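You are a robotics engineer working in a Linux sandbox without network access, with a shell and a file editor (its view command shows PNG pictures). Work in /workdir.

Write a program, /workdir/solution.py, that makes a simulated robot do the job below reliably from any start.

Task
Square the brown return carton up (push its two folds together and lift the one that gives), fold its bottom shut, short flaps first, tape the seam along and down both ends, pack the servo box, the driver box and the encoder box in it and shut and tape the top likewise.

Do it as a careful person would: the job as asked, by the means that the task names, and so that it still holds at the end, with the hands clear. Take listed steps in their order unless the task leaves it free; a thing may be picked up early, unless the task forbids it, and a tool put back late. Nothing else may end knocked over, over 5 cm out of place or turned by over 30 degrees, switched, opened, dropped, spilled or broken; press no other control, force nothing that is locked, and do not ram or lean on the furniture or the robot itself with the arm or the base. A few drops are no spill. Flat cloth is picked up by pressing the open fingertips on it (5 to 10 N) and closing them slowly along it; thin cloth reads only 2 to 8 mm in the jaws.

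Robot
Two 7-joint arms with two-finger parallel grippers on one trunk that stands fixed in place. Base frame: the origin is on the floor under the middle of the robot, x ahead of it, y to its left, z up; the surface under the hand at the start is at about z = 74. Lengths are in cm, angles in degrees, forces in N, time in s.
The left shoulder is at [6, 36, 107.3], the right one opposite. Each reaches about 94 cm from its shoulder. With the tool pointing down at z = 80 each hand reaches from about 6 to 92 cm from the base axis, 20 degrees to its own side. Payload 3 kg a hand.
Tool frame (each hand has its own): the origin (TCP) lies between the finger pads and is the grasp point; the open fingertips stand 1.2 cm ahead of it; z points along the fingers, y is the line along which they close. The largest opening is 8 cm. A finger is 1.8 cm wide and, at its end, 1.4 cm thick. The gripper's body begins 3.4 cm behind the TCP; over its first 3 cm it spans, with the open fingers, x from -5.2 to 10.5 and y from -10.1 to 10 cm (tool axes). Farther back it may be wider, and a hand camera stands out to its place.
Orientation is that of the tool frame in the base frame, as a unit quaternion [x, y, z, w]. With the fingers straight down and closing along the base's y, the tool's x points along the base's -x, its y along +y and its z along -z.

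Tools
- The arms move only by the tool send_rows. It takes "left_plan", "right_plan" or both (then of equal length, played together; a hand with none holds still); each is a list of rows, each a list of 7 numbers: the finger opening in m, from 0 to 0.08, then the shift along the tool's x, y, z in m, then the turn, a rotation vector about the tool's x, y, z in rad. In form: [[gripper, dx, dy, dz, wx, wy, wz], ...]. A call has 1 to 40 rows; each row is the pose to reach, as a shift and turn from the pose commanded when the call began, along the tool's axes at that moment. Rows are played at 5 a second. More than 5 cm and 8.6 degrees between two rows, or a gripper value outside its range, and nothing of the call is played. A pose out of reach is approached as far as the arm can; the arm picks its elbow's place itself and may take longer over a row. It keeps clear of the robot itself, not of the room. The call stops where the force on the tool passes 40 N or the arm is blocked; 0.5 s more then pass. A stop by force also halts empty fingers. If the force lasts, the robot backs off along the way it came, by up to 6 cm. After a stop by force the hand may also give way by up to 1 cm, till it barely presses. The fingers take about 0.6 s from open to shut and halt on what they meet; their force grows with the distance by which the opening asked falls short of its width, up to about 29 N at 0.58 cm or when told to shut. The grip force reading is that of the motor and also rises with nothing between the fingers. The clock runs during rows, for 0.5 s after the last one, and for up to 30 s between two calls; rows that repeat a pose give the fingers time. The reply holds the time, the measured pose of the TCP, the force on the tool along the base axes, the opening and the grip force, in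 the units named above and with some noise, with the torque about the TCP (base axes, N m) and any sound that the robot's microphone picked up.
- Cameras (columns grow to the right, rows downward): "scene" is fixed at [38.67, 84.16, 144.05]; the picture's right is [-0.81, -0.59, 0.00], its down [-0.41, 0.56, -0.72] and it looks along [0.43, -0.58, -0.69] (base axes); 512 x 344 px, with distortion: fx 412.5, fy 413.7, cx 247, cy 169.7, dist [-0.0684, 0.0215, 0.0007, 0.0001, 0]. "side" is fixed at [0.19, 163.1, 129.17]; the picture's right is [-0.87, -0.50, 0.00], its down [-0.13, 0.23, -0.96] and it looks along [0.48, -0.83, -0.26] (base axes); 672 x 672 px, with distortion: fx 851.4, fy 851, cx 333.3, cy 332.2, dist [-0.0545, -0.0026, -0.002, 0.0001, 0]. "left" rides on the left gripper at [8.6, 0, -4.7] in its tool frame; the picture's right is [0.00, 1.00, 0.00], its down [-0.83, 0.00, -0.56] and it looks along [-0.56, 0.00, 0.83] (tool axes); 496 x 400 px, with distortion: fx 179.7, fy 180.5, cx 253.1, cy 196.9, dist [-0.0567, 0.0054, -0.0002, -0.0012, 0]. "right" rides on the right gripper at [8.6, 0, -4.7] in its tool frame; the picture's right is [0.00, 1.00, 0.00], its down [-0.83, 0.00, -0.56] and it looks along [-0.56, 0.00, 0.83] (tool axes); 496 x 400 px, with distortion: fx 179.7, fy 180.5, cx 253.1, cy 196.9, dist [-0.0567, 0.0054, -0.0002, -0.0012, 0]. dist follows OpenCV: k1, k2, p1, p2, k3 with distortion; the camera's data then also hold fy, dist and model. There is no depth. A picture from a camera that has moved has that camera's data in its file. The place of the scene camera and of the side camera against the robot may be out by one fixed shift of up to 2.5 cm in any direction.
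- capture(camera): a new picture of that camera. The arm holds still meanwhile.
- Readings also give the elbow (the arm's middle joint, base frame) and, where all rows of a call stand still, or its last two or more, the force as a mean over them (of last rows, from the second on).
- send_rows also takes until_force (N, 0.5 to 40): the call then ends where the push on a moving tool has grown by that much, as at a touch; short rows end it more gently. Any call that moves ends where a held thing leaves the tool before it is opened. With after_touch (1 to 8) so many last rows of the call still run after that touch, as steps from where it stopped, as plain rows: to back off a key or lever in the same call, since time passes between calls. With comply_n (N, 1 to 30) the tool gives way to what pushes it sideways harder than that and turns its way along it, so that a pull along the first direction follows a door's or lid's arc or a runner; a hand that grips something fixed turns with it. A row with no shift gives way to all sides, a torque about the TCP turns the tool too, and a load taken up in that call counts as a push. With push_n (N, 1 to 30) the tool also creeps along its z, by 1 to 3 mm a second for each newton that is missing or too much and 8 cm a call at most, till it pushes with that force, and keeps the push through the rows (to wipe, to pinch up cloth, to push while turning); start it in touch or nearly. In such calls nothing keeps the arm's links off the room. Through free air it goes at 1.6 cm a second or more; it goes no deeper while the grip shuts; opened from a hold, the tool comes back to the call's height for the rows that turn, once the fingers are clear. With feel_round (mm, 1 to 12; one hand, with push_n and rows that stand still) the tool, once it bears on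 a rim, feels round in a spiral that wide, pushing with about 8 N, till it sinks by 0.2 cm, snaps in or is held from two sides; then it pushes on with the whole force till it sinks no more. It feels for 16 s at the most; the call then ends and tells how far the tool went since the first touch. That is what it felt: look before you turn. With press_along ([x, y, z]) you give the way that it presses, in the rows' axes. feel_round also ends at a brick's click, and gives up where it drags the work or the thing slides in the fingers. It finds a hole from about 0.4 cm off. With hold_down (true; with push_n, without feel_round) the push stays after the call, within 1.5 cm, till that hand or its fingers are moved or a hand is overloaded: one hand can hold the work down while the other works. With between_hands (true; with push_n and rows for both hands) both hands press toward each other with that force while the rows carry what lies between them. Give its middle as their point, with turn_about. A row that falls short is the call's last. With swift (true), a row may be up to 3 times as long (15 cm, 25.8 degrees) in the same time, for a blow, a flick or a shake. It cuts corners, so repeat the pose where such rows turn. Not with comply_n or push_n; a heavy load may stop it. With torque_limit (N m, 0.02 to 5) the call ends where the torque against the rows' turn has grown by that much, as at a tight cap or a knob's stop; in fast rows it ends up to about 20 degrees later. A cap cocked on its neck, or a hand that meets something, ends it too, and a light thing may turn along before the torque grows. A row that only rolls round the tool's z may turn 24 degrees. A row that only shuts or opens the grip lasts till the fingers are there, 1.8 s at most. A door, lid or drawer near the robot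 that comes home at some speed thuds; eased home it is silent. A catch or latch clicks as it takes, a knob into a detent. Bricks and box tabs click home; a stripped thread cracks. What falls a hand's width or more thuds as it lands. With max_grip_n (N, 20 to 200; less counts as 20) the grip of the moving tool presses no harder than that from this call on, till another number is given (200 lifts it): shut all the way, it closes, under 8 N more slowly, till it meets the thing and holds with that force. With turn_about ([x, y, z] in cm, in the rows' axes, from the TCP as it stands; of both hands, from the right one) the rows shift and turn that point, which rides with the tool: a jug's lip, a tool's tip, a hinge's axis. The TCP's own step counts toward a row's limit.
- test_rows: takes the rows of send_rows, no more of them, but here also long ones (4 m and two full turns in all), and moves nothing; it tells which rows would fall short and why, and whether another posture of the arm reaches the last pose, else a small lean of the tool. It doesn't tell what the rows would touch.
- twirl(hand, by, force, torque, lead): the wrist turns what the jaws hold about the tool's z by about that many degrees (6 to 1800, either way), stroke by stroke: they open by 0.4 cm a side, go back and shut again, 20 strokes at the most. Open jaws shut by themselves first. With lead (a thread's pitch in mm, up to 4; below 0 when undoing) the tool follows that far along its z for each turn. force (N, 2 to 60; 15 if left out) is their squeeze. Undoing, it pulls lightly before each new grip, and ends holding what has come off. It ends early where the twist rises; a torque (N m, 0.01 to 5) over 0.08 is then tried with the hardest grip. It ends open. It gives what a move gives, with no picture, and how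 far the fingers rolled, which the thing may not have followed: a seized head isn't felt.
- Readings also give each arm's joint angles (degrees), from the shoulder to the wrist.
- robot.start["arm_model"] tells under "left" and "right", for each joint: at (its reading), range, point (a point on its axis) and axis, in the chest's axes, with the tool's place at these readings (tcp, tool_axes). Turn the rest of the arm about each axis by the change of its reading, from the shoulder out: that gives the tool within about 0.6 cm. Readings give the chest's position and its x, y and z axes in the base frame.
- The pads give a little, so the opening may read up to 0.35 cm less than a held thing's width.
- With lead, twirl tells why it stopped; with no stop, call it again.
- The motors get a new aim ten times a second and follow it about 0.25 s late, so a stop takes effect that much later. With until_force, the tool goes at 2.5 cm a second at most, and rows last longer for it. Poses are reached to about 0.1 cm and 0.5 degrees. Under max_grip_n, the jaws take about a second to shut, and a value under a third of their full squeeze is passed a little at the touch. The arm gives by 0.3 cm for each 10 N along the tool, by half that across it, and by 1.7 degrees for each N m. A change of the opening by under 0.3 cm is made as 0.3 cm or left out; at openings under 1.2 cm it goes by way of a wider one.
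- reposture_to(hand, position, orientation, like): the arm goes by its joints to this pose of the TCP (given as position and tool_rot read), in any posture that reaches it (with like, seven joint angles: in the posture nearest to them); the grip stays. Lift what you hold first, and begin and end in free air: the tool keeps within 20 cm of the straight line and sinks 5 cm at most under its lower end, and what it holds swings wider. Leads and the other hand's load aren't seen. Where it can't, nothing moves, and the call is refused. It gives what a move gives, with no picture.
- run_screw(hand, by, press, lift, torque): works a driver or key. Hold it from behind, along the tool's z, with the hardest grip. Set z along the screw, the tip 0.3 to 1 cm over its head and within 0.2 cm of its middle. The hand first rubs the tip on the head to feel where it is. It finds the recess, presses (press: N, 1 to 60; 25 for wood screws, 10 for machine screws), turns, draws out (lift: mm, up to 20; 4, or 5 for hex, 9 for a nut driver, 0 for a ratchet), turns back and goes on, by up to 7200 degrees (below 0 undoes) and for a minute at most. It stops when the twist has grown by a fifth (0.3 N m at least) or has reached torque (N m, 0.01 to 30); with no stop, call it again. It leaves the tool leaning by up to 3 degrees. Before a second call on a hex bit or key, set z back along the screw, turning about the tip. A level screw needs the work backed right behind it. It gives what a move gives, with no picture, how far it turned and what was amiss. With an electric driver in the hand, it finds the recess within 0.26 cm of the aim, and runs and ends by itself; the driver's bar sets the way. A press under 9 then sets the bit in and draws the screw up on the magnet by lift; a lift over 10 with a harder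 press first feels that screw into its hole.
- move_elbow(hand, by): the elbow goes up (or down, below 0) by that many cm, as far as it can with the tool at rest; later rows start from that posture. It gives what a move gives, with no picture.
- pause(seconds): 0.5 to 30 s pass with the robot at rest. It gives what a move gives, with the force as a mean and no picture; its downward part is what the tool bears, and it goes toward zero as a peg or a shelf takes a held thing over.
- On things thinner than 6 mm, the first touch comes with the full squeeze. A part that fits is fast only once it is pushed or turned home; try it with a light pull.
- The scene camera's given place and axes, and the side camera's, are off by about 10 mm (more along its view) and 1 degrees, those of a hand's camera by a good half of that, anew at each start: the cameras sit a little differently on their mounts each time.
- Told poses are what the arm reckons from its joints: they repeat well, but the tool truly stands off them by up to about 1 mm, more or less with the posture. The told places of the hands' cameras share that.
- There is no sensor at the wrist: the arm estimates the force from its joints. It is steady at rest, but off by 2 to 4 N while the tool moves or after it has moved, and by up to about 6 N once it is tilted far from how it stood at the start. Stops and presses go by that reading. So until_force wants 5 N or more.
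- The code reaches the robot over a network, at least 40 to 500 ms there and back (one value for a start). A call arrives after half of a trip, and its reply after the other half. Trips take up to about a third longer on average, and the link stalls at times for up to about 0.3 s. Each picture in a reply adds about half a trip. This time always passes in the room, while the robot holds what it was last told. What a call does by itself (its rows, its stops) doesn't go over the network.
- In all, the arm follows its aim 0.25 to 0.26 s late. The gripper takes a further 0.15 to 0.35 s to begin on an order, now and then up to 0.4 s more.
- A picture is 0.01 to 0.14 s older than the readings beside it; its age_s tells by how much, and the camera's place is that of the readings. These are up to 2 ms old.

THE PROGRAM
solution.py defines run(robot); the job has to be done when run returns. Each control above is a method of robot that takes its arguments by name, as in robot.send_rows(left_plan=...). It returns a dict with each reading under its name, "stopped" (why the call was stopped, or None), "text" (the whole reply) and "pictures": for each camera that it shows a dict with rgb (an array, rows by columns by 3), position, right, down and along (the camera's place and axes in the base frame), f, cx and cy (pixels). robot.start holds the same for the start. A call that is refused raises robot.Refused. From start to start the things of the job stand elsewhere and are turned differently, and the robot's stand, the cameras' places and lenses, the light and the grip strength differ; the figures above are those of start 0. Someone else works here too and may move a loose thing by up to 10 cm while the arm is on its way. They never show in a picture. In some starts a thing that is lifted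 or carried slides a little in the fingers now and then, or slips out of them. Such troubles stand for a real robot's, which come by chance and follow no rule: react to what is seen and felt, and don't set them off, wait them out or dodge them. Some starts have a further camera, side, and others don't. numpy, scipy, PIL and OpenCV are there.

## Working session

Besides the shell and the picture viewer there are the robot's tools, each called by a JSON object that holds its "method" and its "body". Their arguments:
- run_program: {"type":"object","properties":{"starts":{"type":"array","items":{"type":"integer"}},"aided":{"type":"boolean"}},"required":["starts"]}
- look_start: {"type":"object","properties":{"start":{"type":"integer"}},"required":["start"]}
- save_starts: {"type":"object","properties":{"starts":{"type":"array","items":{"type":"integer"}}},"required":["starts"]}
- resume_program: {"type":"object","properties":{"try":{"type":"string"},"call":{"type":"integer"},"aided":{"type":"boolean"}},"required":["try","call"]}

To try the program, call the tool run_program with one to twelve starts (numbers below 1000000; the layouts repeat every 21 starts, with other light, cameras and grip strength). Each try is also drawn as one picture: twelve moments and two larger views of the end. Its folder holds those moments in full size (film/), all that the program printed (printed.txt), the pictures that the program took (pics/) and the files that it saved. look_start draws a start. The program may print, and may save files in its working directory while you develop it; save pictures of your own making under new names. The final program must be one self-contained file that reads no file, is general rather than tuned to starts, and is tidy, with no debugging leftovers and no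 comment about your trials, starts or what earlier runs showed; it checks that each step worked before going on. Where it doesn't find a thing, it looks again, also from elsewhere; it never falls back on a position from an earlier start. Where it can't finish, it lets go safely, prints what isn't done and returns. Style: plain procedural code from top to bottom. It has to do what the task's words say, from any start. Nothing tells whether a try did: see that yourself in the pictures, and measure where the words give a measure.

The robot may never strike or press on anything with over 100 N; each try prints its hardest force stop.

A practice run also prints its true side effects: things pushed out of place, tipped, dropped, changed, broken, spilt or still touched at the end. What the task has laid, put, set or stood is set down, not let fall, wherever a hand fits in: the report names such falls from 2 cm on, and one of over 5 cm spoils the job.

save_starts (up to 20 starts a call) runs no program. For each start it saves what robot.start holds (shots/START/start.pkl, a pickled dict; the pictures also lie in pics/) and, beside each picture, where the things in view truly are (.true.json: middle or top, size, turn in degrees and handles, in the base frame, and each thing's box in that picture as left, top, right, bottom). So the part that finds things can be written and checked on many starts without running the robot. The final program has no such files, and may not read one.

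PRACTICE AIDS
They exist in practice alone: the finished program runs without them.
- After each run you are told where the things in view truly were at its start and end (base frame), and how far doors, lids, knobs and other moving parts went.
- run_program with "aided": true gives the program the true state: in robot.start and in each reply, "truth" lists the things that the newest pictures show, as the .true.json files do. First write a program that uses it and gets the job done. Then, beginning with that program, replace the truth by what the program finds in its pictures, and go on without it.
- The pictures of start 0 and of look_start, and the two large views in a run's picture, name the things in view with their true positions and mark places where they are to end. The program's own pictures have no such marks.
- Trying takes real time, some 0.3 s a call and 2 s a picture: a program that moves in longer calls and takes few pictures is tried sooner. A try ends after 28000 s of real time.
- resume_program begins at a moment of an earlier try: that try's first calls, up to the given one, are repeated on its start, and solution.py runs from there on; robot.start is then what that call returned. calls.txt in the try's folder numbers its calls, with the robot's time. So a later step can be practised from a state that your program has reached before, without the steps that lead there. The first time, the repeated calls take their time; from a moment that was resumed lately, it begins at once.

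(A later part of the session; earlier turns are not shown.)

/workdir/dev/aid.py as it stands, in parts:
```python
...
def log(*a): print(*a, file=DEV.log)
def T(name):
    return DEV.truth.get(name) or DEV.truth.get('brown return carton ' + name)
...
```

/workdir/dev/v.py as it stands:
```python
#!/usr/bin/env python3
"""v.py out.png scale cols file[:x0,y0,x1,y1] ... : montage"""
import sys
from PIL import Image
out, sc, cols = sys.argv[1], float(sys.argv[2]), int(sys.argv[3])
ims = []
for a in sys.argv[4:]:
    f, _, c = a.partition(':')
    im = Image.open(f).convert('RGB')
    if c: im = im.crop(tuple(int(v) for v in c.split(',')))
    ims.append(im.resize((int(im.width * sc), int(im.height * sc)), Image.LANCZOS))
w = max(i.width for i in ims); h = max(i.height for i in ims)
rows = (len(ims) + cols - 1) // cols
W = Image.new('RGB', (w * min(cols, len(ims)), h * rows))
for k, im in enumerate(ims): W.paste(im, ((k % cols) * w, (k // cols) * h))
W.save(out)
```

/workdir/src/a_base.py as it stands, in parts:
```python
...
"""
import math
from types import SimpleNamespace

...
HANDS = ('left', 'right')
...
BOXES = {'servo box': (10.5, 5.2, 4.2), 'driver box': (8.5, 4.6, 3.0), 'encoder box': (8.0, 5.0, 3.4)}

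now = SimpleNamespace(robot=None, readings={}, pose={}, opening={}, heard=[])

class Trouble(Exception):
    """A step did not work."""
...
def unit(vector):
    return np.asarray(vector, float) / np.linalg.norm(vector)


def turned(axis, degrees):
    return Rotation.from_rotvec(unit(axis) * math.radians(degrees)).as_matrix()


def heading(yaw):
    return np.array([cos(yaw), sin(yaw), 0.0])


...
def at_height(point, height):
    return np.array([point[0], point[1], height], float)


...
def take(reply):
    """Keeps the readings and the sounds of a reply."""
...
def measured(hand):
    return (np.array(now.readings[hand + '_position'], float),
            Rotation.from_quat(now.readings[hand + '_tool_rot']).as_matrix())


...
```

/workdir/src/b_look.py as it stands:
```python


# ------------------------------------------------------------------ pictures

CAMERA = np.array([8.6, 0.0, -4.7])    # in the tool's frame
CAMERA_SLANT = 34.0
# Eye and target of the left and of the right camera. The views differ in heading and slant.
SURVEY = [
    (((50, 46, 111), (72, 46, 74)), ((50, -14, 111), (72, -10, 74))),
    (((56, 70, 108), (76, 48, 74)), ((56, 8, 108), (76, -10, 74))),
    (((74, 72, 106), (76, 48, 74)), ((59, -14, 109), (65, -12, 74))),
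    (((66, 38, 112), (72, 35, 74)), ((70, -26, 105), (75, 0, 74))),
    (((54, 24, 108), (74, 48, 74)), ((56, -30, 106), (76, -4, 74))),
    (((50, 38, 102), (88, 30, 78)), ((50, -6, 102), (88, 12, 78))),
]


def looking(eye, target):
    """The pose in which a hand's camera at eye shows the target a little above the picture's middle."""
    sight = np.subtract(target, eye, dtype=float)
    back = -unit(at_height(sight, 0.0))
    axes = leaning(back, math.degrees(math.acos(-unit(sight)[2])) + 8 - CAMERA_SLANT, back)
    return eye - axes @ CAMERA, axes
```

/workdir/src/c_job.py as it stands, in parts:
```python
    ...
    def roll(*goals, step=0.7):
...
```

View /workdir/view/a.png

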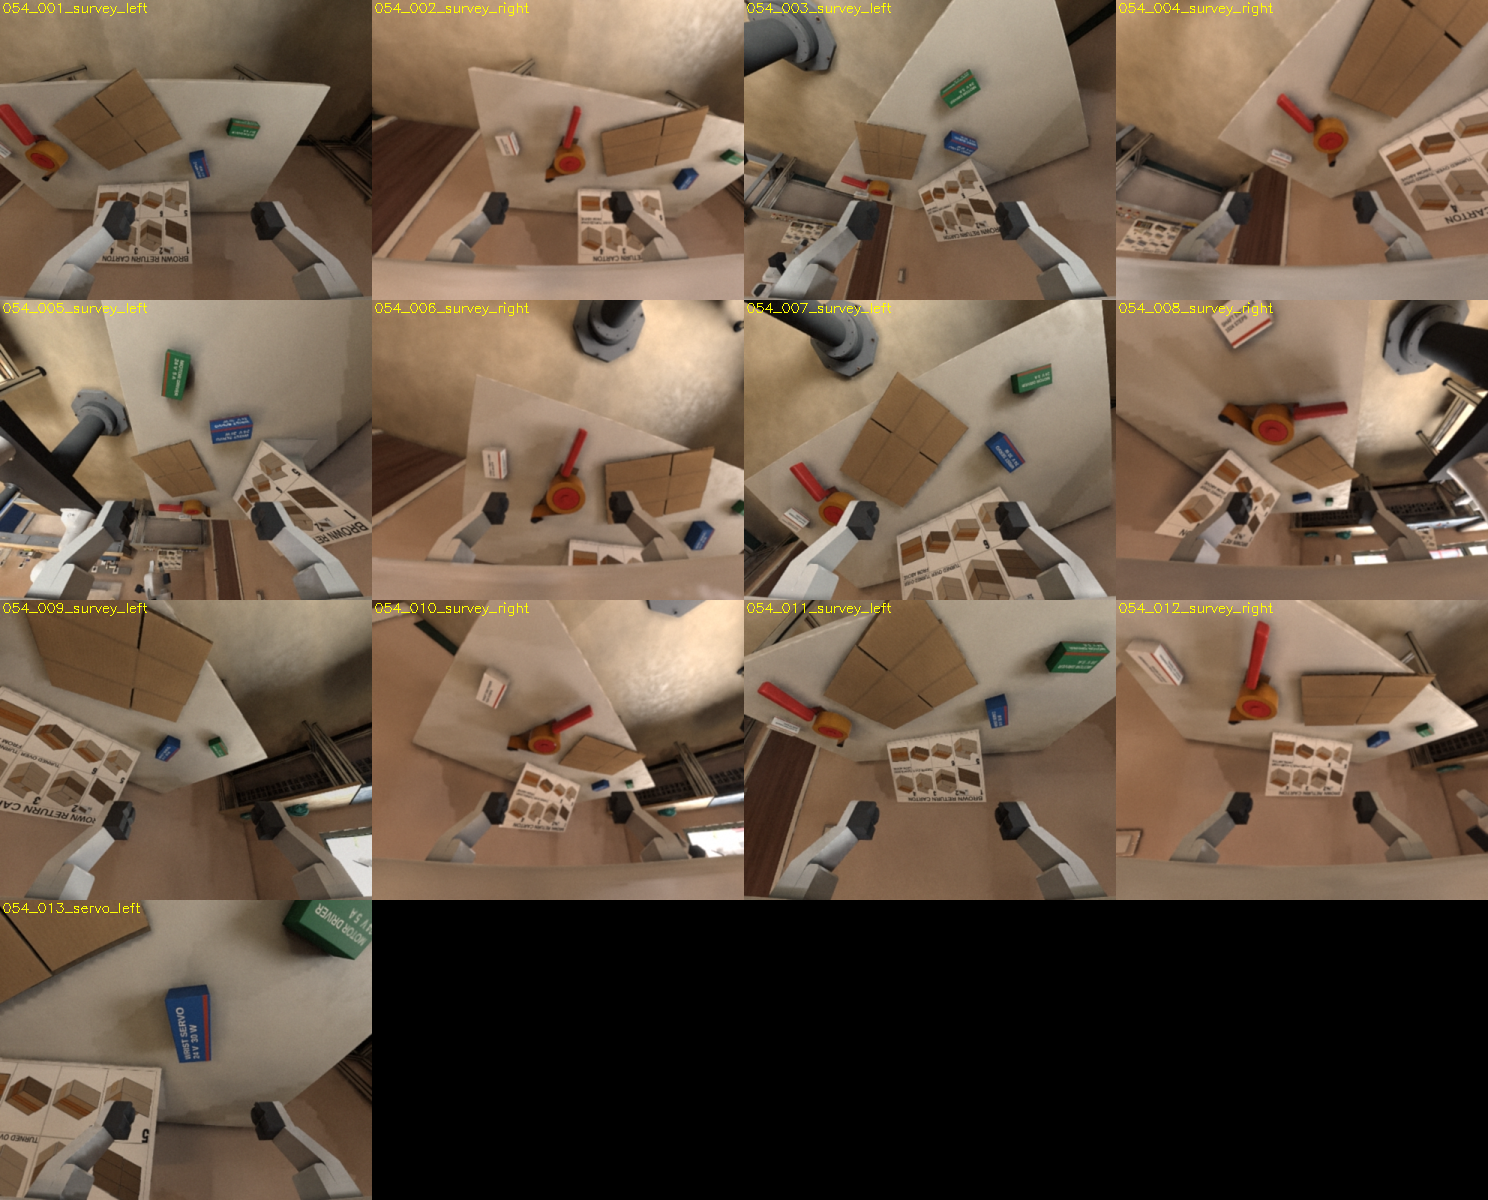

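```bash
cd /workdir; python3 dev/v.py view/a.png 0.42 7 $(for i in $(seq 0 20); do ls shots/$i/pics/*scene.png; done); python3 - <<'E'
import json,glob,pickle
for i in (0,5,11,20):
    for f in glob.glob('/workdir/shots/%d/pics/*scene.true.json'%i):
        d=json.load(open(f)); d=d if isinstance(d,list) else d.get('things',d)
        print(i,[(t['name'][:7],t.get('size')) for t in d if 'size' in t and not t['name'].startswith('brown return carton ')])
print([(round(p['f']),round(p['cx']),round(p['cy']),p['rgb'].shape[:2]) for i in range(21) for k,p in pickle.load(open('/workdir/shots/%d/start.pkl'%i,'rb'))['pictures'].items() if k=='left'])
E
```

```text
0 [('brown r', [20.0, 9.1, 0.4]), ('servo b', [10.5, 5.2, 4.2]), ('driver ', [8.5, 4.6, 3.0]), ('encoder', [8.0, 5.0, 3.4]), ('red tap', [30.7, 12.5, 5.8])]
5 [('brown r', [20.0, 9.1, 0.4]), ('servo b', [10.5, 5.2, 4.2]), ('driver ', [8.5, 4.6, 3.0]), ('encoder', [8.0, 5.0, 3.4]), ('red tap', [30.7, 12.5, 5.8])]
11 [('brown r', [20.0, 9.1, 0.4]), ('servo b', [10.5, 5.2, 4.2]), ('driver ', [8.5, 4.6, 3.0]), ('encoder', [8.0, 5.0, 3.4]), ('red tap', [30.7, 12.5, 5.8])]
20 [('brown r', [20.0, 9.1, 0.4]), ('servo b', [10.5, 5.2, 4.2]), ('driver ', [8.5, 4.6, 3.0]), ('encoder', [8.0, 5.0, 3.4])]
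[(180, 253, 197, (400, 496)), (180, 253, 197, (400, 496)), (180, 253, 197, (400, 496)), (180, 253, 197, (400, 496)), (180, 253, 197, (400, 496)), (180, 253, 197, (400, 496)), (180, 253, 197, (400, 496)), (180, 253, 197, (400, 496)), (180, 253, 197, (400, 496)), (180, 253, 197, (400, 496)), (180, 253, 197, (400, 496)), (180, 253, 197, (400, 496)), (180, 253, 197, (400, 496)), (180, 253, 197, (400, 496)), (180, 253, 197, (400, 496)), (180, 253, 197, (400, 496)), (180, 253, 197, (400, 496)), (180, 253, 197, (400, 496)), (180, 253, 197, (400, 496)), (180, 253, 197, (400, 496)), (180, 253, 197, (400, 496))]
```

View /workdir/view/a.png

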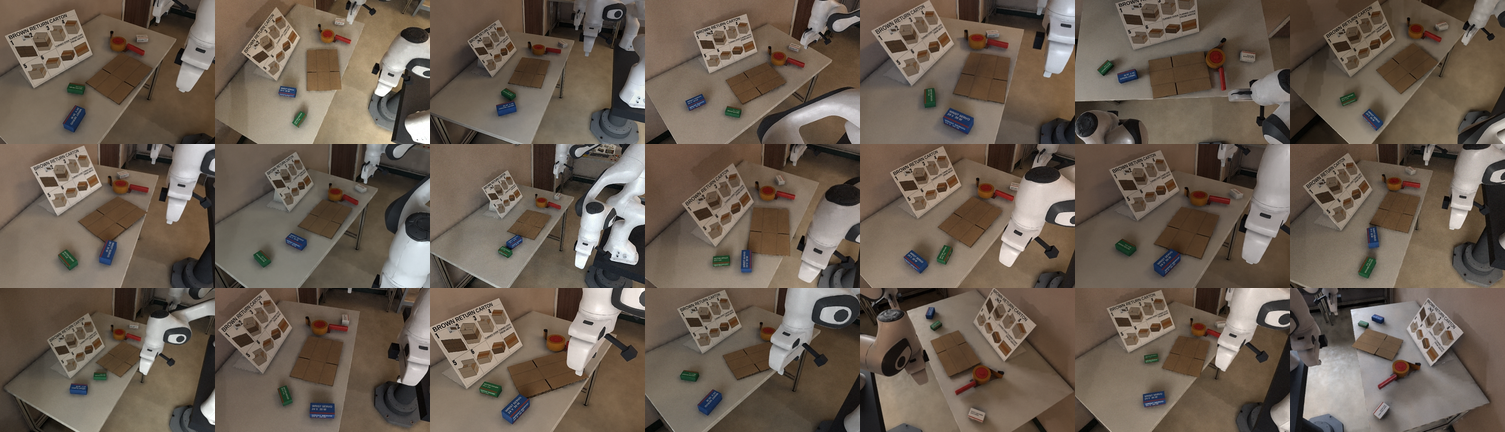

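```bash
cd /workdir; python3 - <<'E'
import pickle,numpy as np
from scipy.spatial.transform import Rotation as R
np.set_printoptions(precision=2,suppress=True)
for i in (0,1,2,6,13):
    s=pickle.load(open('/workdir/shots/%d/start.pkl'%i,'rb'))
    for h in ('left','right'):
        p=s['pictures'][h]; A=R.from_quat(s[h+'_tool_rot']).as_matrix()
        print(i,h,A.T@(np.array(p['position'])-s[h+'_position']),A.T@p['along'],A.T@p['right'],p['f'],p['cx'],p['cy'],p['dist'][0])
print(p.keys(), p['position'], p['right'],p['down'],p['along'])
E
python3 dev/v.py view/a.png 0.5 6 $(for i in 0 1 2 3 4 5 6 7 8; do ls shots/$i/pics/*left.png shots/$i/pics/*right.png | sed 's/$/:0,200,496,400/'; done)
```

```text
0 left [ 8.53 -0.04 -4.73] [-0.56 -0.    0.83] [-0.  1.  0.] 179.7 253.1 196.9 -0.0567
0 right [ 8.68 -0.04 -4.76] [-0.56 -0.    0.83] [-0.  1.  0.] 179.7 253.1 196.9 -0.0567
1 left [ 8.55  0.08 -4.73] [-0.56  0.    0.83] [-0.  1. -0.] 179.7 253.1 196.9 -0.0567
1 right [ 8.44 -0.02 -4.75] [-0.56  0.    0.83] [-0.  1. -0.] 179.7 253.1 196.9 -0.0567
2 left [ 8.61 -0.02 -4.7 ] [-0.56 -0.    0.83] [-0.  1. -0.] 179.7 253.1 196.9 -0.0567
2 right [ 8.68  0.05 -4.76] [-0.56  0.    0.83] [-0.  1. -0.] 179.7 253.1 196.9 -0.0567
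6 left [ 8.57  0.04 -4.72] [-0.56  0.    0.83] [-0.  1. -0.] 179.7 253.1 196.9 -0.0567
6 right [ 8.48  0.04 -4.79] [-0.56  0.    0.83] [-0.  1. -0.] 179.7 253.1 196.9 -0.0567
13 left [ 8.55 -0.01 -4.73] [-0.56 -0.    0.83] [0. 1. 0.] 179.7 253.1 196.9 -0.0567
13 right [ 8.64 -0.04 -4.73] [-0.56 -0.    0.83] [0. 1. 0.] 179.7 253.1 196.9 -0.0567
dict_keys(['position', 'right', 'down', 'along', 'f', 'cx', 'cy', 'fy', 'dist', 'model', 'age_s', 'rgb']) [ 51.82   3.36 102.71] [-0.  1. -0.] [0.83 0.   0.56] [ 0.56 -0.   -0.83]
```

View /workdir/view/a.png

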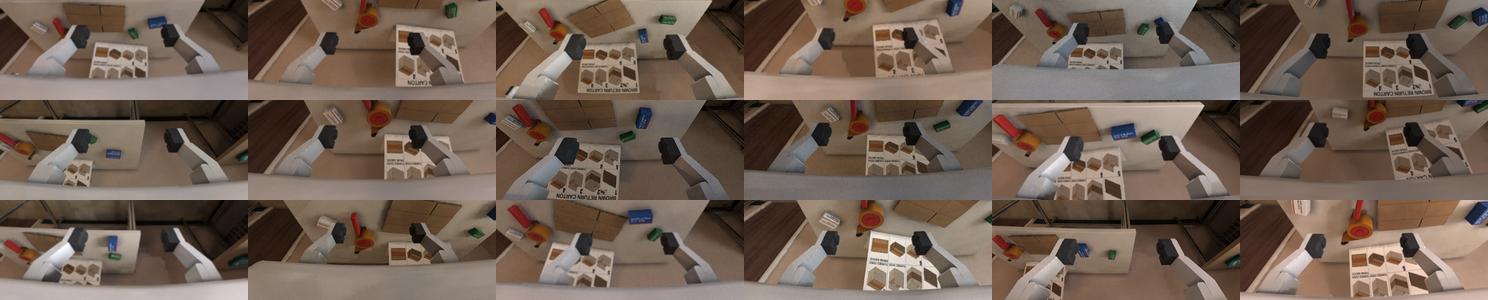

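```bash
cd /workdir; cat >> src/b_look.py <<'E'


def picture(hand, shot):
    """A hand camera's picture without distortion, with its colours and edges worked out."""
    lens = np.array([[shot['f'], 0, shot['cx']], [0, shot['fy'], shot['cy']], [0, 0, 1]])
    rows, columns = shot['rgb'].shape[:2]
    maps = cv2.initUndistortRectifyMap(lens, np.array(shot['dist'], float), None, lens, (columns, rows), cv2.CV_32F)
    rgb = cv2.remap(np.asarray(shot['rgb'], np.float32), *maps, cv2.INTER_CUBIC, borderMode=cv2.BORDER_REPLICATE)
    y, x = np.mgrid[:rows, :columns]
    x, y = abs(x - shot['cx']) / shot['f'], (y - shot['cy']) / shot['fy']
    clear = (y < np.where(x < 0.25, 0.62, 0.22)).astype(np.float32)    # the fingers and the hand hide the rest
    clear[[0, -1]] = clear[:, [0, -1]] = 0
    light = np.log(cv2.GaussianBlur(np.maximum(rgb, 0), (0, 0), 0.8) + 10)
    colour = light @ np.array([[1 / 3, 1, 0], [1 / 3, -1, 1], [1 / 3, 0, -1]], np.float32)
    slope = (cv2.Sobel(colour, -1, 1, 0) + 1j * cv2.Sobel(colour, -1, 0, 1)) * np.float32([1, 2.5, 2.5]) / 8
    view = SimpleNamespace(hand=hand, lens=lens, rgb=rgb, clear=clear, colour=colour,
                           told_eye=np.array(shot['position'], float),
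                           told_axes=measured(hand)[1] @ CAMERA_AXES)
    # Edges as complex numbers of twice their normal's angle: their strength, and that levelled off at 1.
    view.edges = (slope ** 2).sum(axis=2) * clear
    view.lines = view.edges / ((abs(slope) ** 2).sum(axis=2) + 0.025 ** 2)
    mount_camera(view, now.mount[hand])
    return view


def mount_camera(view, mount):
    """Corrects the camera's told place by a shift and a turn, both in its own axes."""
    view.eye = view.told_eye + view.told_axes @ mount[:3]
    view.axes = view.told_axes @ Rotation.from_rotvec(np.radians(mount[3:])).as_matrix()


def photo(hand):
    return picture(hand, take(now.robot.capture(camera=hand))['pictures'][hand])


def pixels(view, points):
    """Where points show in a picture, as complex numbers: column and row."""
    seen = (points - view.eye) @ (view.lens @ view.axes.T).T
    return (seen[..., 0] + 1j * seen[..., 1]) / np.maximum(seen[..., 2], 1.0)


def values_at(image, spots):
    rows, columns = image.shape[:2]
    return image[np.clip(spots.imag + 0.5, 0, rows - 1).astype(int), np.clip(spots.real + 0.5, 0, columns - 1).astype(int)]


def calibrate(views):
    """Finds how one camera truly sits on its hand, from marks that pairs of its views share."""
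    sift = cv2.SIFT_create(nfeatures=1500, contrastThreshold=0.012, enable_precise_upscale=True)
    marks = []
    for view in views:
        grey = cv2.normalize(np.sqrt(np.maximum(view.rgb.mean(axis=2), 0)), None, 0, 255, cv2.NORM_MINMAX, cv2.CV_8U)
        spots, looks = sift.detectAndCompute(grey, view.clear.astype(np.uint8))
        rays = np.array([(*spot.pt, 1.0) for spot in spots]) @ np.linalg.inv(view.lens).T
        marks.append((rays / np.linalg.norm(rays, axis=1)[:, None], looks))
    pairs = []
    for i, j in itertools.combinations(range(len(views)), 2):
        matches = [(best.queryIdx, best.trainIdx) for best, second in cv2.BFMatcher().knnMatch(marks[i][1], marks[j][1], 2)
                   if best.distance < 0.8 * second.distance]
        first, second = np.array(matches, int).reshape(-1, 2).T
        pairs.append((views[i], marks[i][0][first], views[j], marks[j][0][second]))

    def misses(mount):
        """How far the two rays to each mark pass each other, in pixels."""
        for view in views:
            mount_camera(view, mount)
        errors = []
        for one, rays, other, other_rays in pairs:
            base, a, b = unit(other.eye - one.eye), rays @ one.axes.T, other_rays @ other.axes.T
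            errors.append(np.cross(a, b) @ base * one.lens[0, 0] / np.sqrt(2.0001 - (a @ base) ** 2 - (b @ base) ** 2))
        return np.concatenate(errors)

    mount = np.zeros(6)
    for scale in (3.0, 1.0, 0.3):
        mount = least_squares(lambda mount: np.r_[misses(mount), 0.3 * mount], mount, loss='cauchy', f_scale=scale).x
    if np.sum(abs(misses(mount)) < 0.6) < 60 or abs(mount).max() > 3:
        raise Trouble('the camera on the %s hand could not be calibrated' % views[0].hand)
    now.mount[views[0].hand] = mount
    return misses(mount)
E
python3 - <<'E'
p='/workdir/src/b_look.py'; s=open(p).read()
s=s.replace("CAMERA_SLANT = 34.0\n","CAMERA_SLANT = 34.0\nCAMERA_AXES = turned(Y, -CAMERA_SLANT) @ turned(Z, 90)\n")
open(p,'w').write(s)
p='/workdir/src/a_base.py'; s=open(p).read()
s=s.replace("import math\n","import itertools\nimport math\n").replace("from scipy.spatial","from scipy.optimize import least_squares\nfrom scipy.spatial")
s=s.replace("opening={}, heard=[])","opening={}, heard=[], mount={hand: np.zeros(6) for hand in HANDS})")
open(p,'w').write(s)
E
cat > dev/vis.py <<'E'
import types, glob, pickle, time, sys, numpy as np, cv2, os
from scipy.spatial.transform import Rotation as Rot
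S = types.ModuleType('S'); sys.modules['S']=S
exec(compile(''.join(open(f).read() for f in sorted(glob.glob('/workdir/src/*.py'))),'/workdir/view/all.py','exec'), S.__dict__)
open('/workdir/view/all.py','w').write(''.join(open(f).read() for f in sorted(glob.glob('/workdir/src/*.py'))))
np.set_printoptions(precision=2, suppress=True, linewidth=170)
def load(f):
    d = pickle.load(open(f, 'rb')); h = d['cam']; p, R = d['pose'][h]
    S.now.readings[h + '_position'] = p; S.now.readings[h + '_tool_rot'] = Rot.from_matrix(R).as_quat()
    v = S.picture(h, d['pic']); v.truth = d['truth']; v.tag = d['tag']; v.file = f; v.pic = d['pic']; v.fresh = d['fresh']; return v
def looks(run, pat='*'): return [load(f) for f in sorted(glob.glob('%s/look_*_%s.pkl' % (run, pat)))]
def calib(run):
    c = '/workdir/dev/mounts.pkl'; M = pickle.load(open(c, 'rb')) if os.path.exists(c) else {}
    k = run.split('start')[-1]
    if k not in M:
        for h in S.HANDS: S.calibrate(looks(run, 'survey_' + h)[:6])
        M[k] = dict(S.now.mount); pickle.dump(M, open(c, 'wb'))
    S.now.mount.update(M[k])
def draw(view, pts, sc=2, col=(0,255,255), im=None):
    if im is None: im = cv2.resize(np.clip(255*(np.maximum(view.rgb,0)/255)**0.75,0,255).astype(np.uint8), None, fx=sc, fy=sc, interpolation=cv2.INTER_CUBIC)
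    for z in S.pixels(view, pts).ravel(): cv2.circle(im, (int(((z.real+.5)*sc-.5)*8), int(((z.imag+.5)*sc-.5)*8)), 6, col, -1, cv2.LINE_AA, 3)
    return im
def montage(f, ims, cols):
    ims = list(ims)
    while len(ims) % cols: ims.append(ims[0] * 0)
    cv2.imwrite(f, np.vstack([np.hstack(ims[i:i + cols]) for i in range(0, len(ims), cols)])[..., ::-1])
E
cat > dev/t.py <<'E'
exec(open('/workdir/dev/vis.py').read())
for run in sorted(glob.glob('runs/054*')):
    for h in S.HANDS:
        vs=looks(run,'survey_'+h); t=time.time()
        e=S.calibrate(vs); m=S.now.mount[h]; g=abs(e)<1
        print(run[-6:],h,m,len(e),g.sum(),'rms %.2f'%e[g].std(),'%.1fs'%(time.time()-t))
        for sub in (vs[:4],vs[2:]):
            try: S.calibrate(sub); print('      ',S.now.mount[h]-m)
            except S.Trouble as x: print(x)
v=vs[1]; print(v.told_axes-np.column_stack([v.pic[k] for k in ('right','down','along')]), [ (np.degrees(Rot.from_matrix(v.told_axes.T@np.column_stack([v.pic[k] for k in ('right','down','along')])).as_rotvec())) for v in vs])
E
python3 dev/t.py
```

```text
start0 left [ 0.1   0.46 -0.03 -0.49  0.75  0.45] 778 397 rms 0.37 0.4s
       [-0.27  0.07  0.14  0.12  0.33 -0.17]
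       [ 0.08  0.06 -0.06  0.08 -0.17  0.09]
start0 right [ 0.01 -0.71  0.14 -0.74  0.01 -0.04] 765 249 rms 0.44 0.5s
       [ 0.07  0.02 -0.52  0.33 -0.14  0.09]
       [ 0.51  0.09 -0.02  0.09 -0.33 -0.1 ]
start1 left [-0.29 -0.26  0.77 -0.89  0.27 -0.52] 847 298 rms 0.36 0.5s
       [-0.09  0.02  0.31 -0.06  0.23 -0.  ]
       [-0.02  0.12  0.15  0.19 -0.05  0.  ]
start1 right [ 0.23 -0.62 -0.48 -0.9   0.09  0.95] 716 303 rms 0.41 0.5s
       [-0.14  0.07 -0.28  0.21  0.05  0.21]
       [-0.1   0.37 -0.17  0.07  0.23 -0.21]
start2 left [-0.51  0.29 -0.5  -0.59  0.05  0.46] 976 337 rms 0.40 0.5s
       [-0.23  0.01  0.56  0.17  0.19 -0.  ]
the camera on the left hand could not be calibrated
start2 right [-0.1  -0.46  0.71 -0.33 -0.18  0.06] 748 300 rms 0.40 0.4s
       [ 0.29 -0.02  0.53  0.09 -0.27  0.04]
       [ 0.21 -0.    0.15 -0.02 -0.33  0.07]
start3 left [ 0.04  0.18  0.25 -0.41 -0.33  0.48] 986 364 rms 0.37 0.4s
       [-0.12  0.08  0.39  0.17  0.11 -0.26]
       [ 0.03 -0.02 -0.05  0.08 -0.08  0.11]
start3 right [-0.01  0.1   0.17 -0.61  0.52  0.17] 742 283 rms 0.44 0.4s
       [ 0.31 -0.22  0.44 -0.08 -0.41  0.06]
       [ 0.04  0.09 -0.    0.07 -0.16  0.17]
[[ 0.  0. -0.]
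 [-0. -0. -0.]
 [-0. -0. -0.]] [array([-0.31,  0.03,  0.18]), array([-0.15,  0.19, -0.03]), array([-0.21, -0.15,  0.11]), array([-0.22, -0.07,  0.07]), array([-0.2 , -0.05, -0.07]), array([-0.2 ,  0.16,  0.05])]
```

```bash
cd /workdir; cat > dev/t.py <<'E'
exec(open('/workdir/dev/vis.py').read())
run='runs/054_start1'
for i,h in enumerate(S.HANDS):
    for k,f in enumerate(sorted(glob.glob(run+'/look_*survey_'+h+'.pkl'))):
        d=pickle.load(open(f,'rb')); p,R=d['pose'][h]; pc,Rc=S.looking(*S.SURVEY[k][i])
        print(h,R.T@(d['pic']['position']-p),d['pic']['age_s'],p-pc,np.degrees(Rot.from_matrix(R.T@Rc).as_rotvec()), d['pic']['right'])
print(open(glob.glob(run+'/pics/*left.json')[1]).read())
E
python3 dev/t.py
```

```text
left [ 8.56  0.14 -4.7 ] 0.048 [-0.04 -0.02  0.05] [ 0.23 -0.15 -0.01] [-0.  1.  0.]
left [ 8.59  0.02 -4.73] 0.024 [-0.02  0.05 -0.05] [-0.27  0.15 -0.09] [ 0.74  0.67 -0.  ]
left [ 8.62  0.03 -4.77] 0.05 [-0.03  0.01 -0.04] [-0.13 -0.08 -0.03] [ 1.    0.08 -0.  ]
left [ 8.56  0.05 -4.71] 0.041 [ 0.01  0.01 -0.  ] [-0.12 -0.04 -0.06] [ 0.45  0.89 -0.  ]
left [ 8.59  0.06 -4.72] 0.045 [-0.02 -0.01 -0.02] [ 0.12 -0.02  0.02] [-0.77  0.64  0.  ]
left [ 8.58  0.07 -4.72] 0.055 [ 0.01  0.06 -0.02] [-0.04 -0.07 -0.04] [0.2  0.98 0.  ]
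right [ 8.46 -0.01 -4.72] 0.041 [-0.01 -0.02 -0.04] [ 0.02 -0.2   0.15] [-0.18  0.98  0.  ]
right [ 8.39  0.01 -4.68] 0.051 [ 0.01 -0.02  0.05] [0.26 0.1  0.24] [0.67 0.75 0.  ]
right [ 8.45 -0.06 -4.76] 0.043 [ 0.01 -0.06  0.1 ] [-0.05  0.03  0.27] [-0.32  0.95 -0.  ]
right [ 8.58 -0.16 -4.74] 0.035 [-0.    0.05  0.03] [-0.01 -0.06  0.01] [-0.98  0.19  0.  ]
right [ 8.51 -0.1  -4.66] 0.038 [-0.   -0.01 -0.02] [-0.17 -0.14 -0.16] [-0.79  0.61 -0.  ]
right [ 8.48 -0.04 -4.66] 0.049 [-0.   -0.03 -0.03] [0.06 0.2  0.18] [-0.43  0.9  -0.  ]
{"position": [31.93, 35.73, 111.42], "right": [0.0003, 1.0, 0.0008], "down": [0.8272, -0.0007, 0.5619], "along": [0.5619, 0.0005, -0.8272], "f": 179.7, "cx": 253.1, "cy": 196.9, "fy": 180.5, "dist": [-0.0567, 0.0054, -0.0002, -0.0012, 0], "model": "radial", "age_s": 0.024}
```

```bash
cd /workdir; python3 - <<'E'
p='/workdir/src/b_look.py'; s=open(p).read()
s=s.replace("CAMERA_AXES = turned(Y, -CAMERA_SLANT) @ turned(Z, 90)\n","").replace("CAMERA_SLANT = 34.0","CAMERA_SLANT = 34.2")
s=s.replace("measured(hand)[1] @ CAMERA_AXES","np.column_stack([shot['right'], shot['down'], shot['along']])")
open(p,'w').write(s)
E
cat > dev/t.py <<'E'
exec(open('/workdir/dev/vis.py').read())
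for run in sorted(glob.glob('runs/054*')):
    for h in S.HANDS:
        vs=looks(run,'survey_'+h); t=time.time()
        e=S.calibrate(vs); m=S.now.mount[h]; g=abs(e)<1
        print(run[-6:],h,m,len(e),g.sum(),'rms %.2f'%e[g].std(),'%.1fs'%(time.time()-t),end=' ')
        for sub in (vs[:4],vs[2:]):
            try: S.calibrate(sub); print('|',S.now.mount[h]-m,end='')
            except S.Trouble as x: print('fail',end='')
        print()
E
python3 dev/t.py
```

```text
start0 left [ 0.1   0.54  0.14 -0.13  0.77  0.42] 778 395 rms 0.35 0.4s | [-0.18  0.11 -0.35 -0.03  0.29 -0.16]| [-0.07 -0.05  0.07 -0.02  0.04  0.02]
start0 right [ 0.16 -0.45 -0.01 -0.43 -0.06 -0.31] 765 249 rms 0.42 0.5s | [-0.44  0.3  -0.46 -0.01  0.45  0.16]| [ 0.25  0.06  0.02  0.04 -0.15 -0.17]
start1 left [-0.29 -0.35  0.97 -0.82  0.35 -0.44] 847 297 rms 0.35 0.5s | [-0.26  0.14  0.1   0.08  0.37 -0.22]| [-0.03  0.19  0.23  0.29 -0.01 -0.05]
start1 right [ 0.21 -0.21 -0.47 -0.37  0.17  0.55] 716 310 rms 0.40 0.4s | [-0.16 -0.3  -0.11 -0.03  0.12  0.05]| [-0.   -0.01 -0.01 -0.05 -0.    0.01]
start2 left [-0.39  0.35 -0.65 -0.37 -0.09  0.42] 976 338 rms 0.40 0.5s | [-0.2  -0.15  0.69  0.26 -0.01  0.29]fail
start2 right [-0.12 -0.1   0.85  0.1  -0.13 -0.2 ] 748 302 rms 0.36 0.4s | [ 0.01  0.09  0.2   0.11  0.08 -0.17]| [ 0.16 -0.1  -0.    0.01 -0.23  0.18]
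start3 left [ 0.01  0.19  0.41 -0.1  -0.34  0.4 ] 986 366 rms 0.34 0.4s | [-0.04  0.04  0.02  0.01  0.06 -0.18]| [ 0.02  0.02 -0.04  0.1  -0.06  0.09]
start3 right [ 0.14  0.45  0.07 -0.11  0.41 -0.15] 742 283 rms 0.40 0.4s | [-0.13  0.19 -0.06  0.22  0.23 -0.27]| [ 0.14 -0.13  0.03 -0.08 -0.12  0.06]
```

```bash
cd /workdir; python3 - <<'E'
p='/workdir/src/b_look.py'; s=open(p).read()
old=s[s.index("    light = np.log("):s.index("    view = SimpleNamespace(hand=hand")]
new='''    light = cv2.GaussianBlur(np.maximum(rgb, 0), (0, 0), 0.7) + 10
    channels = np.float32([[1 / 3, 1, 0], [1 / 3, -1, 1], [1 / 3, 0, -1]])    # grey, red - green, green - blue
    slope = (cv2.Sobel(light, -1, 1, 0) + 1j * cv2.Sobel(light, -1, 0, 1)) / (8 * cv2.GaussianBlur(light, (0, 0), 3))
    slope = slope @ (channels * np.float32([1, 2.5, 2.5]))
'''
s=s.replace(old,new).replace("colour=colour,","colour=np.log(light) @ channels,")
open(p,'w').write(s)
E
cat > src/b_model.py <<'E'


# ------------------------------------------------------------------ fitting shapes to pictures
# A shape is a function that gives blocks in a thing's own frame, each a corner and three edges.
# A fit is a vector: x, y and yaw of that frame, then the arguments of the shape.

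def block(x, y, z):
    """An upright block between those pairs of limits."""
    return np.vstack([[x[0], y[0], z[0]], np.diag([x[1] - x[0], y[1] - y[0], z[1] - z[0]])])


def placed(shape, fit):
    blocks = np.array(shape(*fit[3:]), float) @ turned(Z, fit[2]).T
    blocks[:, 0, :2] += fit[:2]
    return blocks


def outline(view, blocks, spacing):
    """Marks along the edges that the view shows: their blocks, their places in them and their edges' axes."""
    inverse = np.linalg.inv(blocks[:, 1:])
    eyes = np.einsum('bi,bij->bj', view.eye - blocks[:, 0], inverse)
    sizes = np.linalg.norm(blocks[:, 1:], axis=2)
    marks = []
    for number, axis, first, second in itertools.product(range(len(blocks)), range(3), (0, 1), (0, 1)):
        others = [(axis + 1) % 3, (axis + 2) % 3]
        facing = sum((eyes[number, other] - side) * (side - 0.5) > 0 for other, side in zip(others, (first, second)))
        if sizes[number, axis] > 0.8 and (facing == 1 or facing == 2 and sizes[number].min() > 1):
            count = math.ceil(sizes[number, axis] / spacing)
            marks += [(number, axis, *np.roll([(k + 0.5) / count, first, second], axis)) for k in range(count)]
    marks = np.array(marks)
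    points = on_blocks(blocks, marks)[0]
    starts = np.einsum('mbi,bij->mbj', points[:, None] - blocks[:, 0], inverse)
    inset = np.minimum(0.05 / sizes, 0.49)
    crossings = (np.array([inset, 1 - inset])[:, None] - starts) / (eyes - starts + 1e-9)
    hidden = np.maximum(crossings.min(axis=0).max(axis=2), 0) < np.minimum(crossings.max(axis=0).min(axis=2), 1)
    return marks[~hidden.any(axis=1) & (values_at(view.clear, pixels(view, points)) > 0)]


def on_blocks(blocks, marks):
    """The places of the marks and the directions of their edges."""
    numbers, axes = marks[:, :2].astype(int).T
    edges = blocks[numbers, 1 + axes]
    return (blocks[numbers, 0] + np.einsum('mi,mij->mj', marks[:, 2:], blocks[numbers, 1:]),
            edges / np.linalg.norm(edges, axis=1)[:, None])


def normals_at(view, points, directions):
    """The normals of edges in the picture, and the pixels to a cm along them."""
    ahead = (pixels(view, points + 0.1 * directions) - pixels(view, points)) * 10
    return 1j * ahead / (abs(ahead) + 1e-9), abs(ahead)


def support(views, shape, fit):
    """How well the pictures' edges agree with the shape's, from about 0 for chance to 1."""
    blocks, agreement, length = placed(shape, fit), 0.0, 1e-9
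    for view in views:
        points, directions = on_blocks(blocks, outline(view, blocks, 0.7))
        normals, scale = normals_at(view, points, directions)
        agreement += scale @ (values_at(view.lines, pixels(view, points)) / normals ** 2).real
        length += scale.sum()
    return agreement / length


def snap(views, shape, fit, spread):
    """Pulls a fit onto the nearest edges in the pictures; spread tells how far each of its numbers may stray."""
    start = fit = np.array(fit, float)
    for reach in (5.0, 3.5, 2.5, 2.0):
        blocks, aims = placed(shape, fit), []
        offsets = np.arange(-reach, reach + 0.1, 0.5)
        for view in views:
            marks = outline(view, blocks, 0.6)
            points, directions = on_blocks(blocks, marks)
            normals, scale = normals_at(view, points, directions)
            across = pixels(view, points)[:, None] + normals[:, None] * offsets
            edges = map_coordinates(view.edges, [across.imag, across.real], order=1)
            profile = np.sqrt(np.maximum((edges / normals[:, None] ** 2).real, 0))
            before, peak, after = profile[:, :-2], profile[:, 1:-1], profile[:, 2:]
            merit = (peak > before) * (peak >= after) * peak / (peak + 0.05) * np.exp(-(offsets[1:-1] / reach) ** 2)
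            best = np.arange(len(marks)), merit.argmax(axis=1)
            nudge = 0.25 * (after - before)[best] / np.maximum((2 * peak - before - after)[best], 1e-9)
            aims.append((view, marks, across[:, 1:-1][best] + np.clip(nudge, -0.3, 0.3) * normals, normals,
                         merit[best] ** 2 * scale / 5))

        def errors(fit):
            blocks = placed(shape, fit)
            misses = [((pixels(view, on_blocks(blocks, marks)[0]) - spots) / normals).real / (0.25 * reach)
                      for view, marks, spots, normals, _ in aims]
            return np.concatenate([np.sqrt(aim[4] * np.log1p(miss ** 2)) * np.sign(miss)
                                   for aim, miss in zip(aims, misses)] + [(fit - start) / spread])

        fit = least_squares(errors, fit, x_scale=spread, diff_step=None, max_nfev=12).x
    return fit


def search(views, shape, guess, reach, turns, keep=4):
    """The likeliest fits within reach of the guess in x and y, turned by one of those angles from it."""
    xs, ys = (np.arange(-extent, extent + 0.1, 0.6) for extent in np.broadcast_to(reach, 2))
    shifts = np.stack(np.meshgrid(xs, ys, [0.0], indexing='ij'), axis=-1).astype(np.float32)
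    scores = np.zeros((len(turns), len(xs), len(ys)))
    for view in views:
        lines = cv2.GaussianBlur(view.lines.real, (0, 0), 1.5) + 1j * cv2.GaussianBlur(view.lines.imag, (0, 0), 1.5)
        for score, turn in zip(scores, turns):
            blocks = placed(shape, np.r_[guess[:2], guess[2] + turn, guess[3:]])
            points, directions = on_blocks(blocks, outline(view, blocks, 2.0))
            normals, scale = normals_at(view, points, directions)
            score += (values_at(lines, pixels(view, shifts + points)) @ (scale / normals ** 2)).real
    peaks = np.argwhere(scores == maximum_filter(scores, 5))
    peaks = peaks[np.argsort(-scores[tuple(peaks.T)])[:keep]]
    return [np.r_[guess[0] + xs[i], guess[1] + ys[j], guess[2] + turns[k], guess[3:]] for k, i, j in peaks]


def best_fit(views, shape, guesses, spread):
    fits = [snap(views, shape, guess, spread) for guess in guesses]
    return max(((support(views, shape, fit), fit) for fit in fits), key=lambda pair: pair[0])
E
sed -i 's/^from scipy.optimize/from scipy.ndimage import map_coordinates, maximum_filter\nfrom scipy.optimize/' src/a_base.py
cat > dev/t.py <<'E'
exec(open('/workdir/dev/vis.py').read())
T=S.TABLE; ims=[]
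flat=lambda: [S.block((-17,17),(-11.7,11.7),(T,T+0.9))]
for run in sorted(glob.glob('runs/054*')):
    calib(run); vs=looks(run,'survey_*'); tr=vs[-1].truth
    for name,(l,w,h) in list(S.BOXES.items())+[('brown return carton',(0,0,0))]:
        shape=(lambda: [S.block((-l/2,l/2),(-w/2,w/2),(T,T+h))]) if l else flat
        t=tr[name]; c=np.array(t['centre'])+(0 if l else 7*S.heading(t['yaw'])); g=np.r_[c[:2],t['yaw']]
        for hand in S.HANDS:
            use=[v for v in vs if v.hand==hand and np.linalg.norm(v.eye-c)<52]
            if len(use)<2: continue
            t0=time.time(); sc,fit=S.best_fit(use,shape,S.search(use,shape,g+[2,-1,5],6,np.arange(-30,31,6),2),[2,2,10])
            print(run[-6:],name[:6],hand,len(use),'%.2f'%sc,fit-g,'%.1fs'%(time.time()-t0),'single',' '.join('%.1f,%.1f'%tuple((S.snap([v],shape,fit,[2,2,10])-g)[:2]) for v in use))
E
python3 dev/t.py
```

```text
start0 servo  left 6 0.79 [ 0.25 -0.04  0.63] 0.3s single 0.3,-0.0 0.3,-0.0 0.2,-0.1 0.0,-0.2 0.3,0.4 0.3,0.1
start0 driver left 6 0.73 [ 0.34 -0.04 -0.63] 0.3s single 0.5,-0.0 0.5,-0.4 0.3,-0.2 0.3,-0.0 0.5,0.1 0.5,0.1
start0 encode right 6 0.67 [ 0.22 -0.07 -0.31] 0.2s single 0.2,-0.0 0.1,-0.2 0.1,-0.1 0.2,-0.1 0.3,-0.2 0.4,-0.0
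start0 brown  left 4 0.90 [ 0.29 -0.32  0.1 ] 0.2s single 0.4,-0.3 0.2,-0.4 0.3,-0.4 0.3,-0.3
start0 brown  right 3 0.81 [ 0.17  0.06 -0.  ] 0.2s single 0.1,0.1 0.2,0.4 0.3,-0.0
start1 servo  left 6 0.82 [0.08 0.09 0.15] 0.3s single -0.1,0.1 -0.0,0.2 0.1,0.1 -0.0,-0.1 0.0,0.1 0.1,0.2
start1 driver left 6 0.83 [0.1  0.07 0.46] 0.2s single -0.0,0.1 0.1,0.1 0.0,0.1 -0.1,0.1 -0.1,0.1 0.2,0.1
start1 encode right 5 0.67 [-0.01  0.07  0.  ] 0.2s single -0.1,-0.1 0.1,-0.1 0.0,0.1 -0.1,0.1 0.1,0.1
start1 brown  left 4 0.85 [ 0.01  0.11 -0.25] 0.3s single 0.0,0.1 0.0,0.2 0.0,0.0 0.0,0.2
start1 brown  right 2 0.81 [ 0.42 -0.28 -0.22] 0.1s single 0.3,-0.2 0.6,-0.3
start2 servo  left 5 0.72 [-0.27  0.34  0.03] 0.2s single -0.2,0.1 -0.2,0.1 -0.3,0.4 -0.3,0.3 0.7,1.1
start2 driver left 5 0.81 [-0.16  0.12  0.33] 0.2s single -0.1,0.1 -0.2,0.2 -0.3,0.1 -0.1,0.2 -0.2,-0.0
start2 encode right 6 0.76 [-0.06  0.15  0.06] 0.2s single -0.2,-0.1 -0.1,-0.2 -0.1,0.2 -0.1,0.2 -0.0,0.1 0.1,0.2
start2 brown  left 5 0.85 [ 0.01 -0.07  0.44] 0.3s single 0.1,-0.0 -0.1,0.0 0.0,-0.0 0.0,-0.1 0.1,-0.2
start3 servo  left 5 0.86 [ 0.16 -0.03 -0.81] 0.2s single -0.1,-0.1 0.1,-0.0 0.2,-0.1 0.2,0.1 0.1,-0.0
start3 driver left 6 0.81 [ 0.07 -0.14  0.21] 0.3s single 0.1,0.1 0.2,-0.1 0.1,-0.1 -0.1,0.1 0.2,0.2 -0.0,-0.2
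start3 encode right 6 0.76 [0.02 0.   0.52] 0.2s single 0.1,-0.1 -0.0,0.1 0.2,-0.1 0.0,-0.0 0.0,0.0 0.3,-0.1
start3 brown  left 4 0.87 [ 0.27 -0.22  0.6 ] 0.2s single 0.4,-0.1 0.2,-0.2 0.3,-0.3 0.3,-0.3
start3 brown  right 2 0.86 [0.33 0.49 0.75] 0.1s single 0.4,0.4 0.4,0.7
```

```bash
cd /workdir; cat > dev/t.py <<'E'
exec(open('/workdir/dev/vis.py').read())
T=S.TABLE; ims=[]
edge=lambda: [S.block((0,.02),(-35,45),(T-.02,T))]
for run in sorted(glob.glob('runs/054*')):
    calib(run); vs=looks(run,'survey_*'); tr=vs[-1].truth
    t0=time.time(); gs=S.search(vs,edge,np.array([55,18,0.]),(11,0),np.arange(-15,15.1,1),3)
    for g in gs:
        sc,fit=S.best_fit(vs,edge,[g],[1,.01,2]); print(run[-6:],'%.2f'%sc,fit,end=' | ')
    print('%.1fs'%(time.time()-t0))
    # colours
    for name,h in [(n,S.BOXES[n][2]) for n in S.BOXES]+[('brown return carton',.9),('table',0)]:
        if name=='table': P=np.array([[x,y,T] for x in range(62,84,2) for y in range(-20,80,2)])
        else:
            t=tr[name]; P=np.array([S.at_height(t['centre'],T+h)+a*S.heading(t['yaw'])+b*S.heading(t['yaw']+90) for a in np.arange(-3,3.1,.5) for b in np.arange(-1.5,1.6,.5)])
        out=[]
        for hand in S.HANDS:
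            c=[np.median(S.values_at(v.colour,S.pixels(v,P))[S.values_at(v.clear,S.pixels(v,P))>0],axis=0) for v in vs if v.hand==hand and S.values_at(v.clear,S.pixels(v,P)).mean()>.5]
            if c: out.append('%s %s+-%s'%(hand[0],np.median(c,0),np.std(c,0)))
        print('   ',name[:6],*out)
E
python3 dev/t.py; python3 -c "
import pickle; d=pickle.load(open('/workdir/dev/layouts.pkl','rb')); print(type(d), (d[0] if isinstance(d,(list,dict)) else d).keys() if hasattr(d[0],'keys') else d[0])"
```

```text
start0 0.73 [58.7  18.   -0.14] | start0 0.55 [60.5  18.   -4.24] | start0 0.12 [65.15 18.   14.29] | 1.3s
    servo  l [ 4.41 -0.13 -0.29]+-[0.06 0.01 0.01] r [ 4.58 -0.06 -0.17]+-[0.14 0.03 0.03]
    driver l [ 4.12 -0.32  0.36]+-[0.05 0.02 0.02] r [ 4.32 -0.16  0.31]+-[0.08 0.05 0.04]
    encode l [4.78 0.15 0.11]+-[0.03 0.01 0.01] r [4.88 0.18 0.16]+-[0.03 0.01 0.01]
    brown  l [4.36 0.31 0.35]+-[0.03 0.   0.  ] r [4.35 0.35 0.39]+-[0.02 0.   0.  ]
    table l [4.51 0.15 0.13]+-[0.1  0.02 0.01] r [4.45 0.22 0.2 ]+-[0.06 0.06 0.04]
start1 0.48 [58.26 18.   -0.53] | start1 0.10 [63.18 18.   14.91] | start1 0.10 [59.06 18.    8.94] | 1.2s
    servo  l [ 4.42 -0.19 -0.25]+-[0.04 0.01 0.01] r [ 4.71 -0.03 -0.15]+-[0.08 0.03 0.03]
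    driver l [ 4.29 -0.37  0.39]+-[0.1  0.04 0.05] r [ 4.91 -0.11  0.17]+-[0.18 0.08 0.06]
    encode l [4.86 0.14 0.16]+-[0.01 0.   0.01] r [5.06 0.16 0.14]+-[0.05 0.   0.  ]
    brown  l [4.49 0.28 0.39]+-[0.04 0.   0.  ] r [4.64 0.32 0.38]+-[0.01 0.   0.  ]
    table l [4.71 0.12 0.15]+-[0.14 0.05 0.03] r [4.75 0.19 0.21]+-[0.04 0.02 0.03]
start2 0.69 [53.77 18.    0.31] | start2 0.36 [64.98 18.    6.93] | start2 0.10 [61.58 18.   -6.42] | 1.2s
    servo  l [ 4.31 -0.24 -0.36]+-[0.14 0.04 0.05] r [ 4.46 -0.12 -0.22]+-[0.11 0.03 0.06]
    driver l [ 4.06 -0.45  0.3 ]+-[0.08 0.06 0.05] r [ 4.22 -0.19  0.17]+-[0.14 0.02 0.03]
    encode l [4.77 0.11 0.09]+-[0.05 0.01 0.01] r [4.67 0.14 0.13]+-[0.06 0.   0.01]
    brown  l [4.33 0.24 0.3 ]+-[0.05 0.   0.  ] r [4.25 0.28 0.34]+-[0.02 0.   0.  ]
    table l [4.36 0.12 0.14]+-[0.06 0.04 0.03] r [4.28 0.18 0.19]+-[0.03 0.04 0.01]
start3 0.87 [53.83 18.   -0.05] | start3 0.37 [62.41 18.   -9.43] | start3 0.13 [61.57 18.    0.85] | 1.2s
    servo  l [ 4.33 -0.14 -0.26]+-[0.05 0.02 0.01] r [ 4.47 -0.09 -0.22]+-[0.02 0.01 0.02]
    driver l [ 4.1  -0.32  0.42]+-[0.09 0.02 0.04] r [ 4.58 -0.13  0.18]+-[0.14 0.08 0.06]
    encode l [4.78 0.14 0.16]+-[0.   0.01 0.01] r [4.83 0.15 0.14]+-[0.04 0.   0.  ]
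    brown  l [4.33 0.3  0.39]+-[0.04 0.   0.  ] r [4.35 0.31 0.37]+-[0.04 0.   0.  ]
    table l [4.55 0.14 0.17]+-[0.15 0.05 0.02] r [4.4  0.2  0.22]+-[0.08 0.05 0.03]
<class 'dict'> dict_keys(['brown return carton', 'servo box', 'brown return carton inside', 'driver box', 'encoder box', 'brown return carton right bottom flap', 'brown return carton back bottom flap', 'brown return carton back wall', 'brown return carton back top flap', 'red tape gun', 'brown return carton front bottom flap', 'brown return carton left bottom flap', 'brown return carton left wall', 'brown return carton front top flap'])
```

```bash
cd /workdir; cat > dev/t.py <<'E'
exec(open('/workdir/dev/vis.py').read())
T=S.TABLE; ims=[]
def ortho(v,o,a,b,ar,br,res=.06):
    A,B=np.meshgrid(np.arange(ar[0],ar[1],res),np.arange(br[1],br[0],-res)); z=S.pixels(v,o+A[...,None]*a+B[...,None]*b)
    im=cv2.remap(v.rgb,z.real.astype(np.float32),z.imag.astype(np.float32),cv2.INTER_CUBIC); im=np.clip(280*(np.maximum(im,0)/255)**.7,0,255).astype(np.uint8); ov=im.copy()
    for x in range(int(ar[0]),int(ar[1]),2):
        c=int((x-ar[0])/res); cv2.line(ov,(c,0),(c,999),(0,255,255)); [cv2.putText(i,str(x),(c+1,10),0,.35,(255,255,0)) for i in (im,ov)]
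    for y in range(int(br[0]),int(br[1]),2):
        c=int((br[1]-y)/res); cv2.line(ov,(0,c),(999,c),(0,255,255)); [cv2.putText(i,str(y),(0,c-1),0,.35,(255,255,0)) for i in (im,ov)]
    return cv2.addWeighted(im,.85,ov,.15,0)
for run in ('runs/054_start3','runs/054_start2'):
    calib(run); vs=looks(run,'survey_right'); t=vs[-1].truth['red tape gun']; print(t)
    for v in (vs[1],vs[2],vs[3]):
        e=S.turned(S.Z,-t['yaw'])@(v.eye-t['centre']); print(e)
        ims.append(ortho(v,S.at_height(t['centre'],79.6),S.heading(t['yaw']),S.heading(t['yaw']+90),(-18,18),(-10,10)))
montage('view/a.png',[ims[i] for i in (0,3,1,4,2,5)],2)
E
python3 dev/t.py
```

```text
{'name': 'red tape gun', 'centre': [76.4, -4.1, 76.9], 'size': [30.7, 12.5, 5.8], 'yaw': 18.0, 'tilt': 0, 'foot_top_z': [74.0, 79.8], 'handles': [[68.1, -8.6, 76.9]]}
[-15.37  17.44  31.41]
[-19.14  -3.99  32.21]
[-12.74 -18.59  28.47]
{'name': 'red tape gun', 'centre': [75.2, 2.4, 76.9], 'size': [30.7, 12.5, 5.8], 'yaw': 2.0, 'tilt': 0, 'foot_top_z': [74.0, 79.8], 'handles': [[65.9, 0.4, 76.9]]}
[-18.78   5.91  30.44]
[-16.63 -15.81  31.32]
[ -6.07 -27.64  27.6 ]
```

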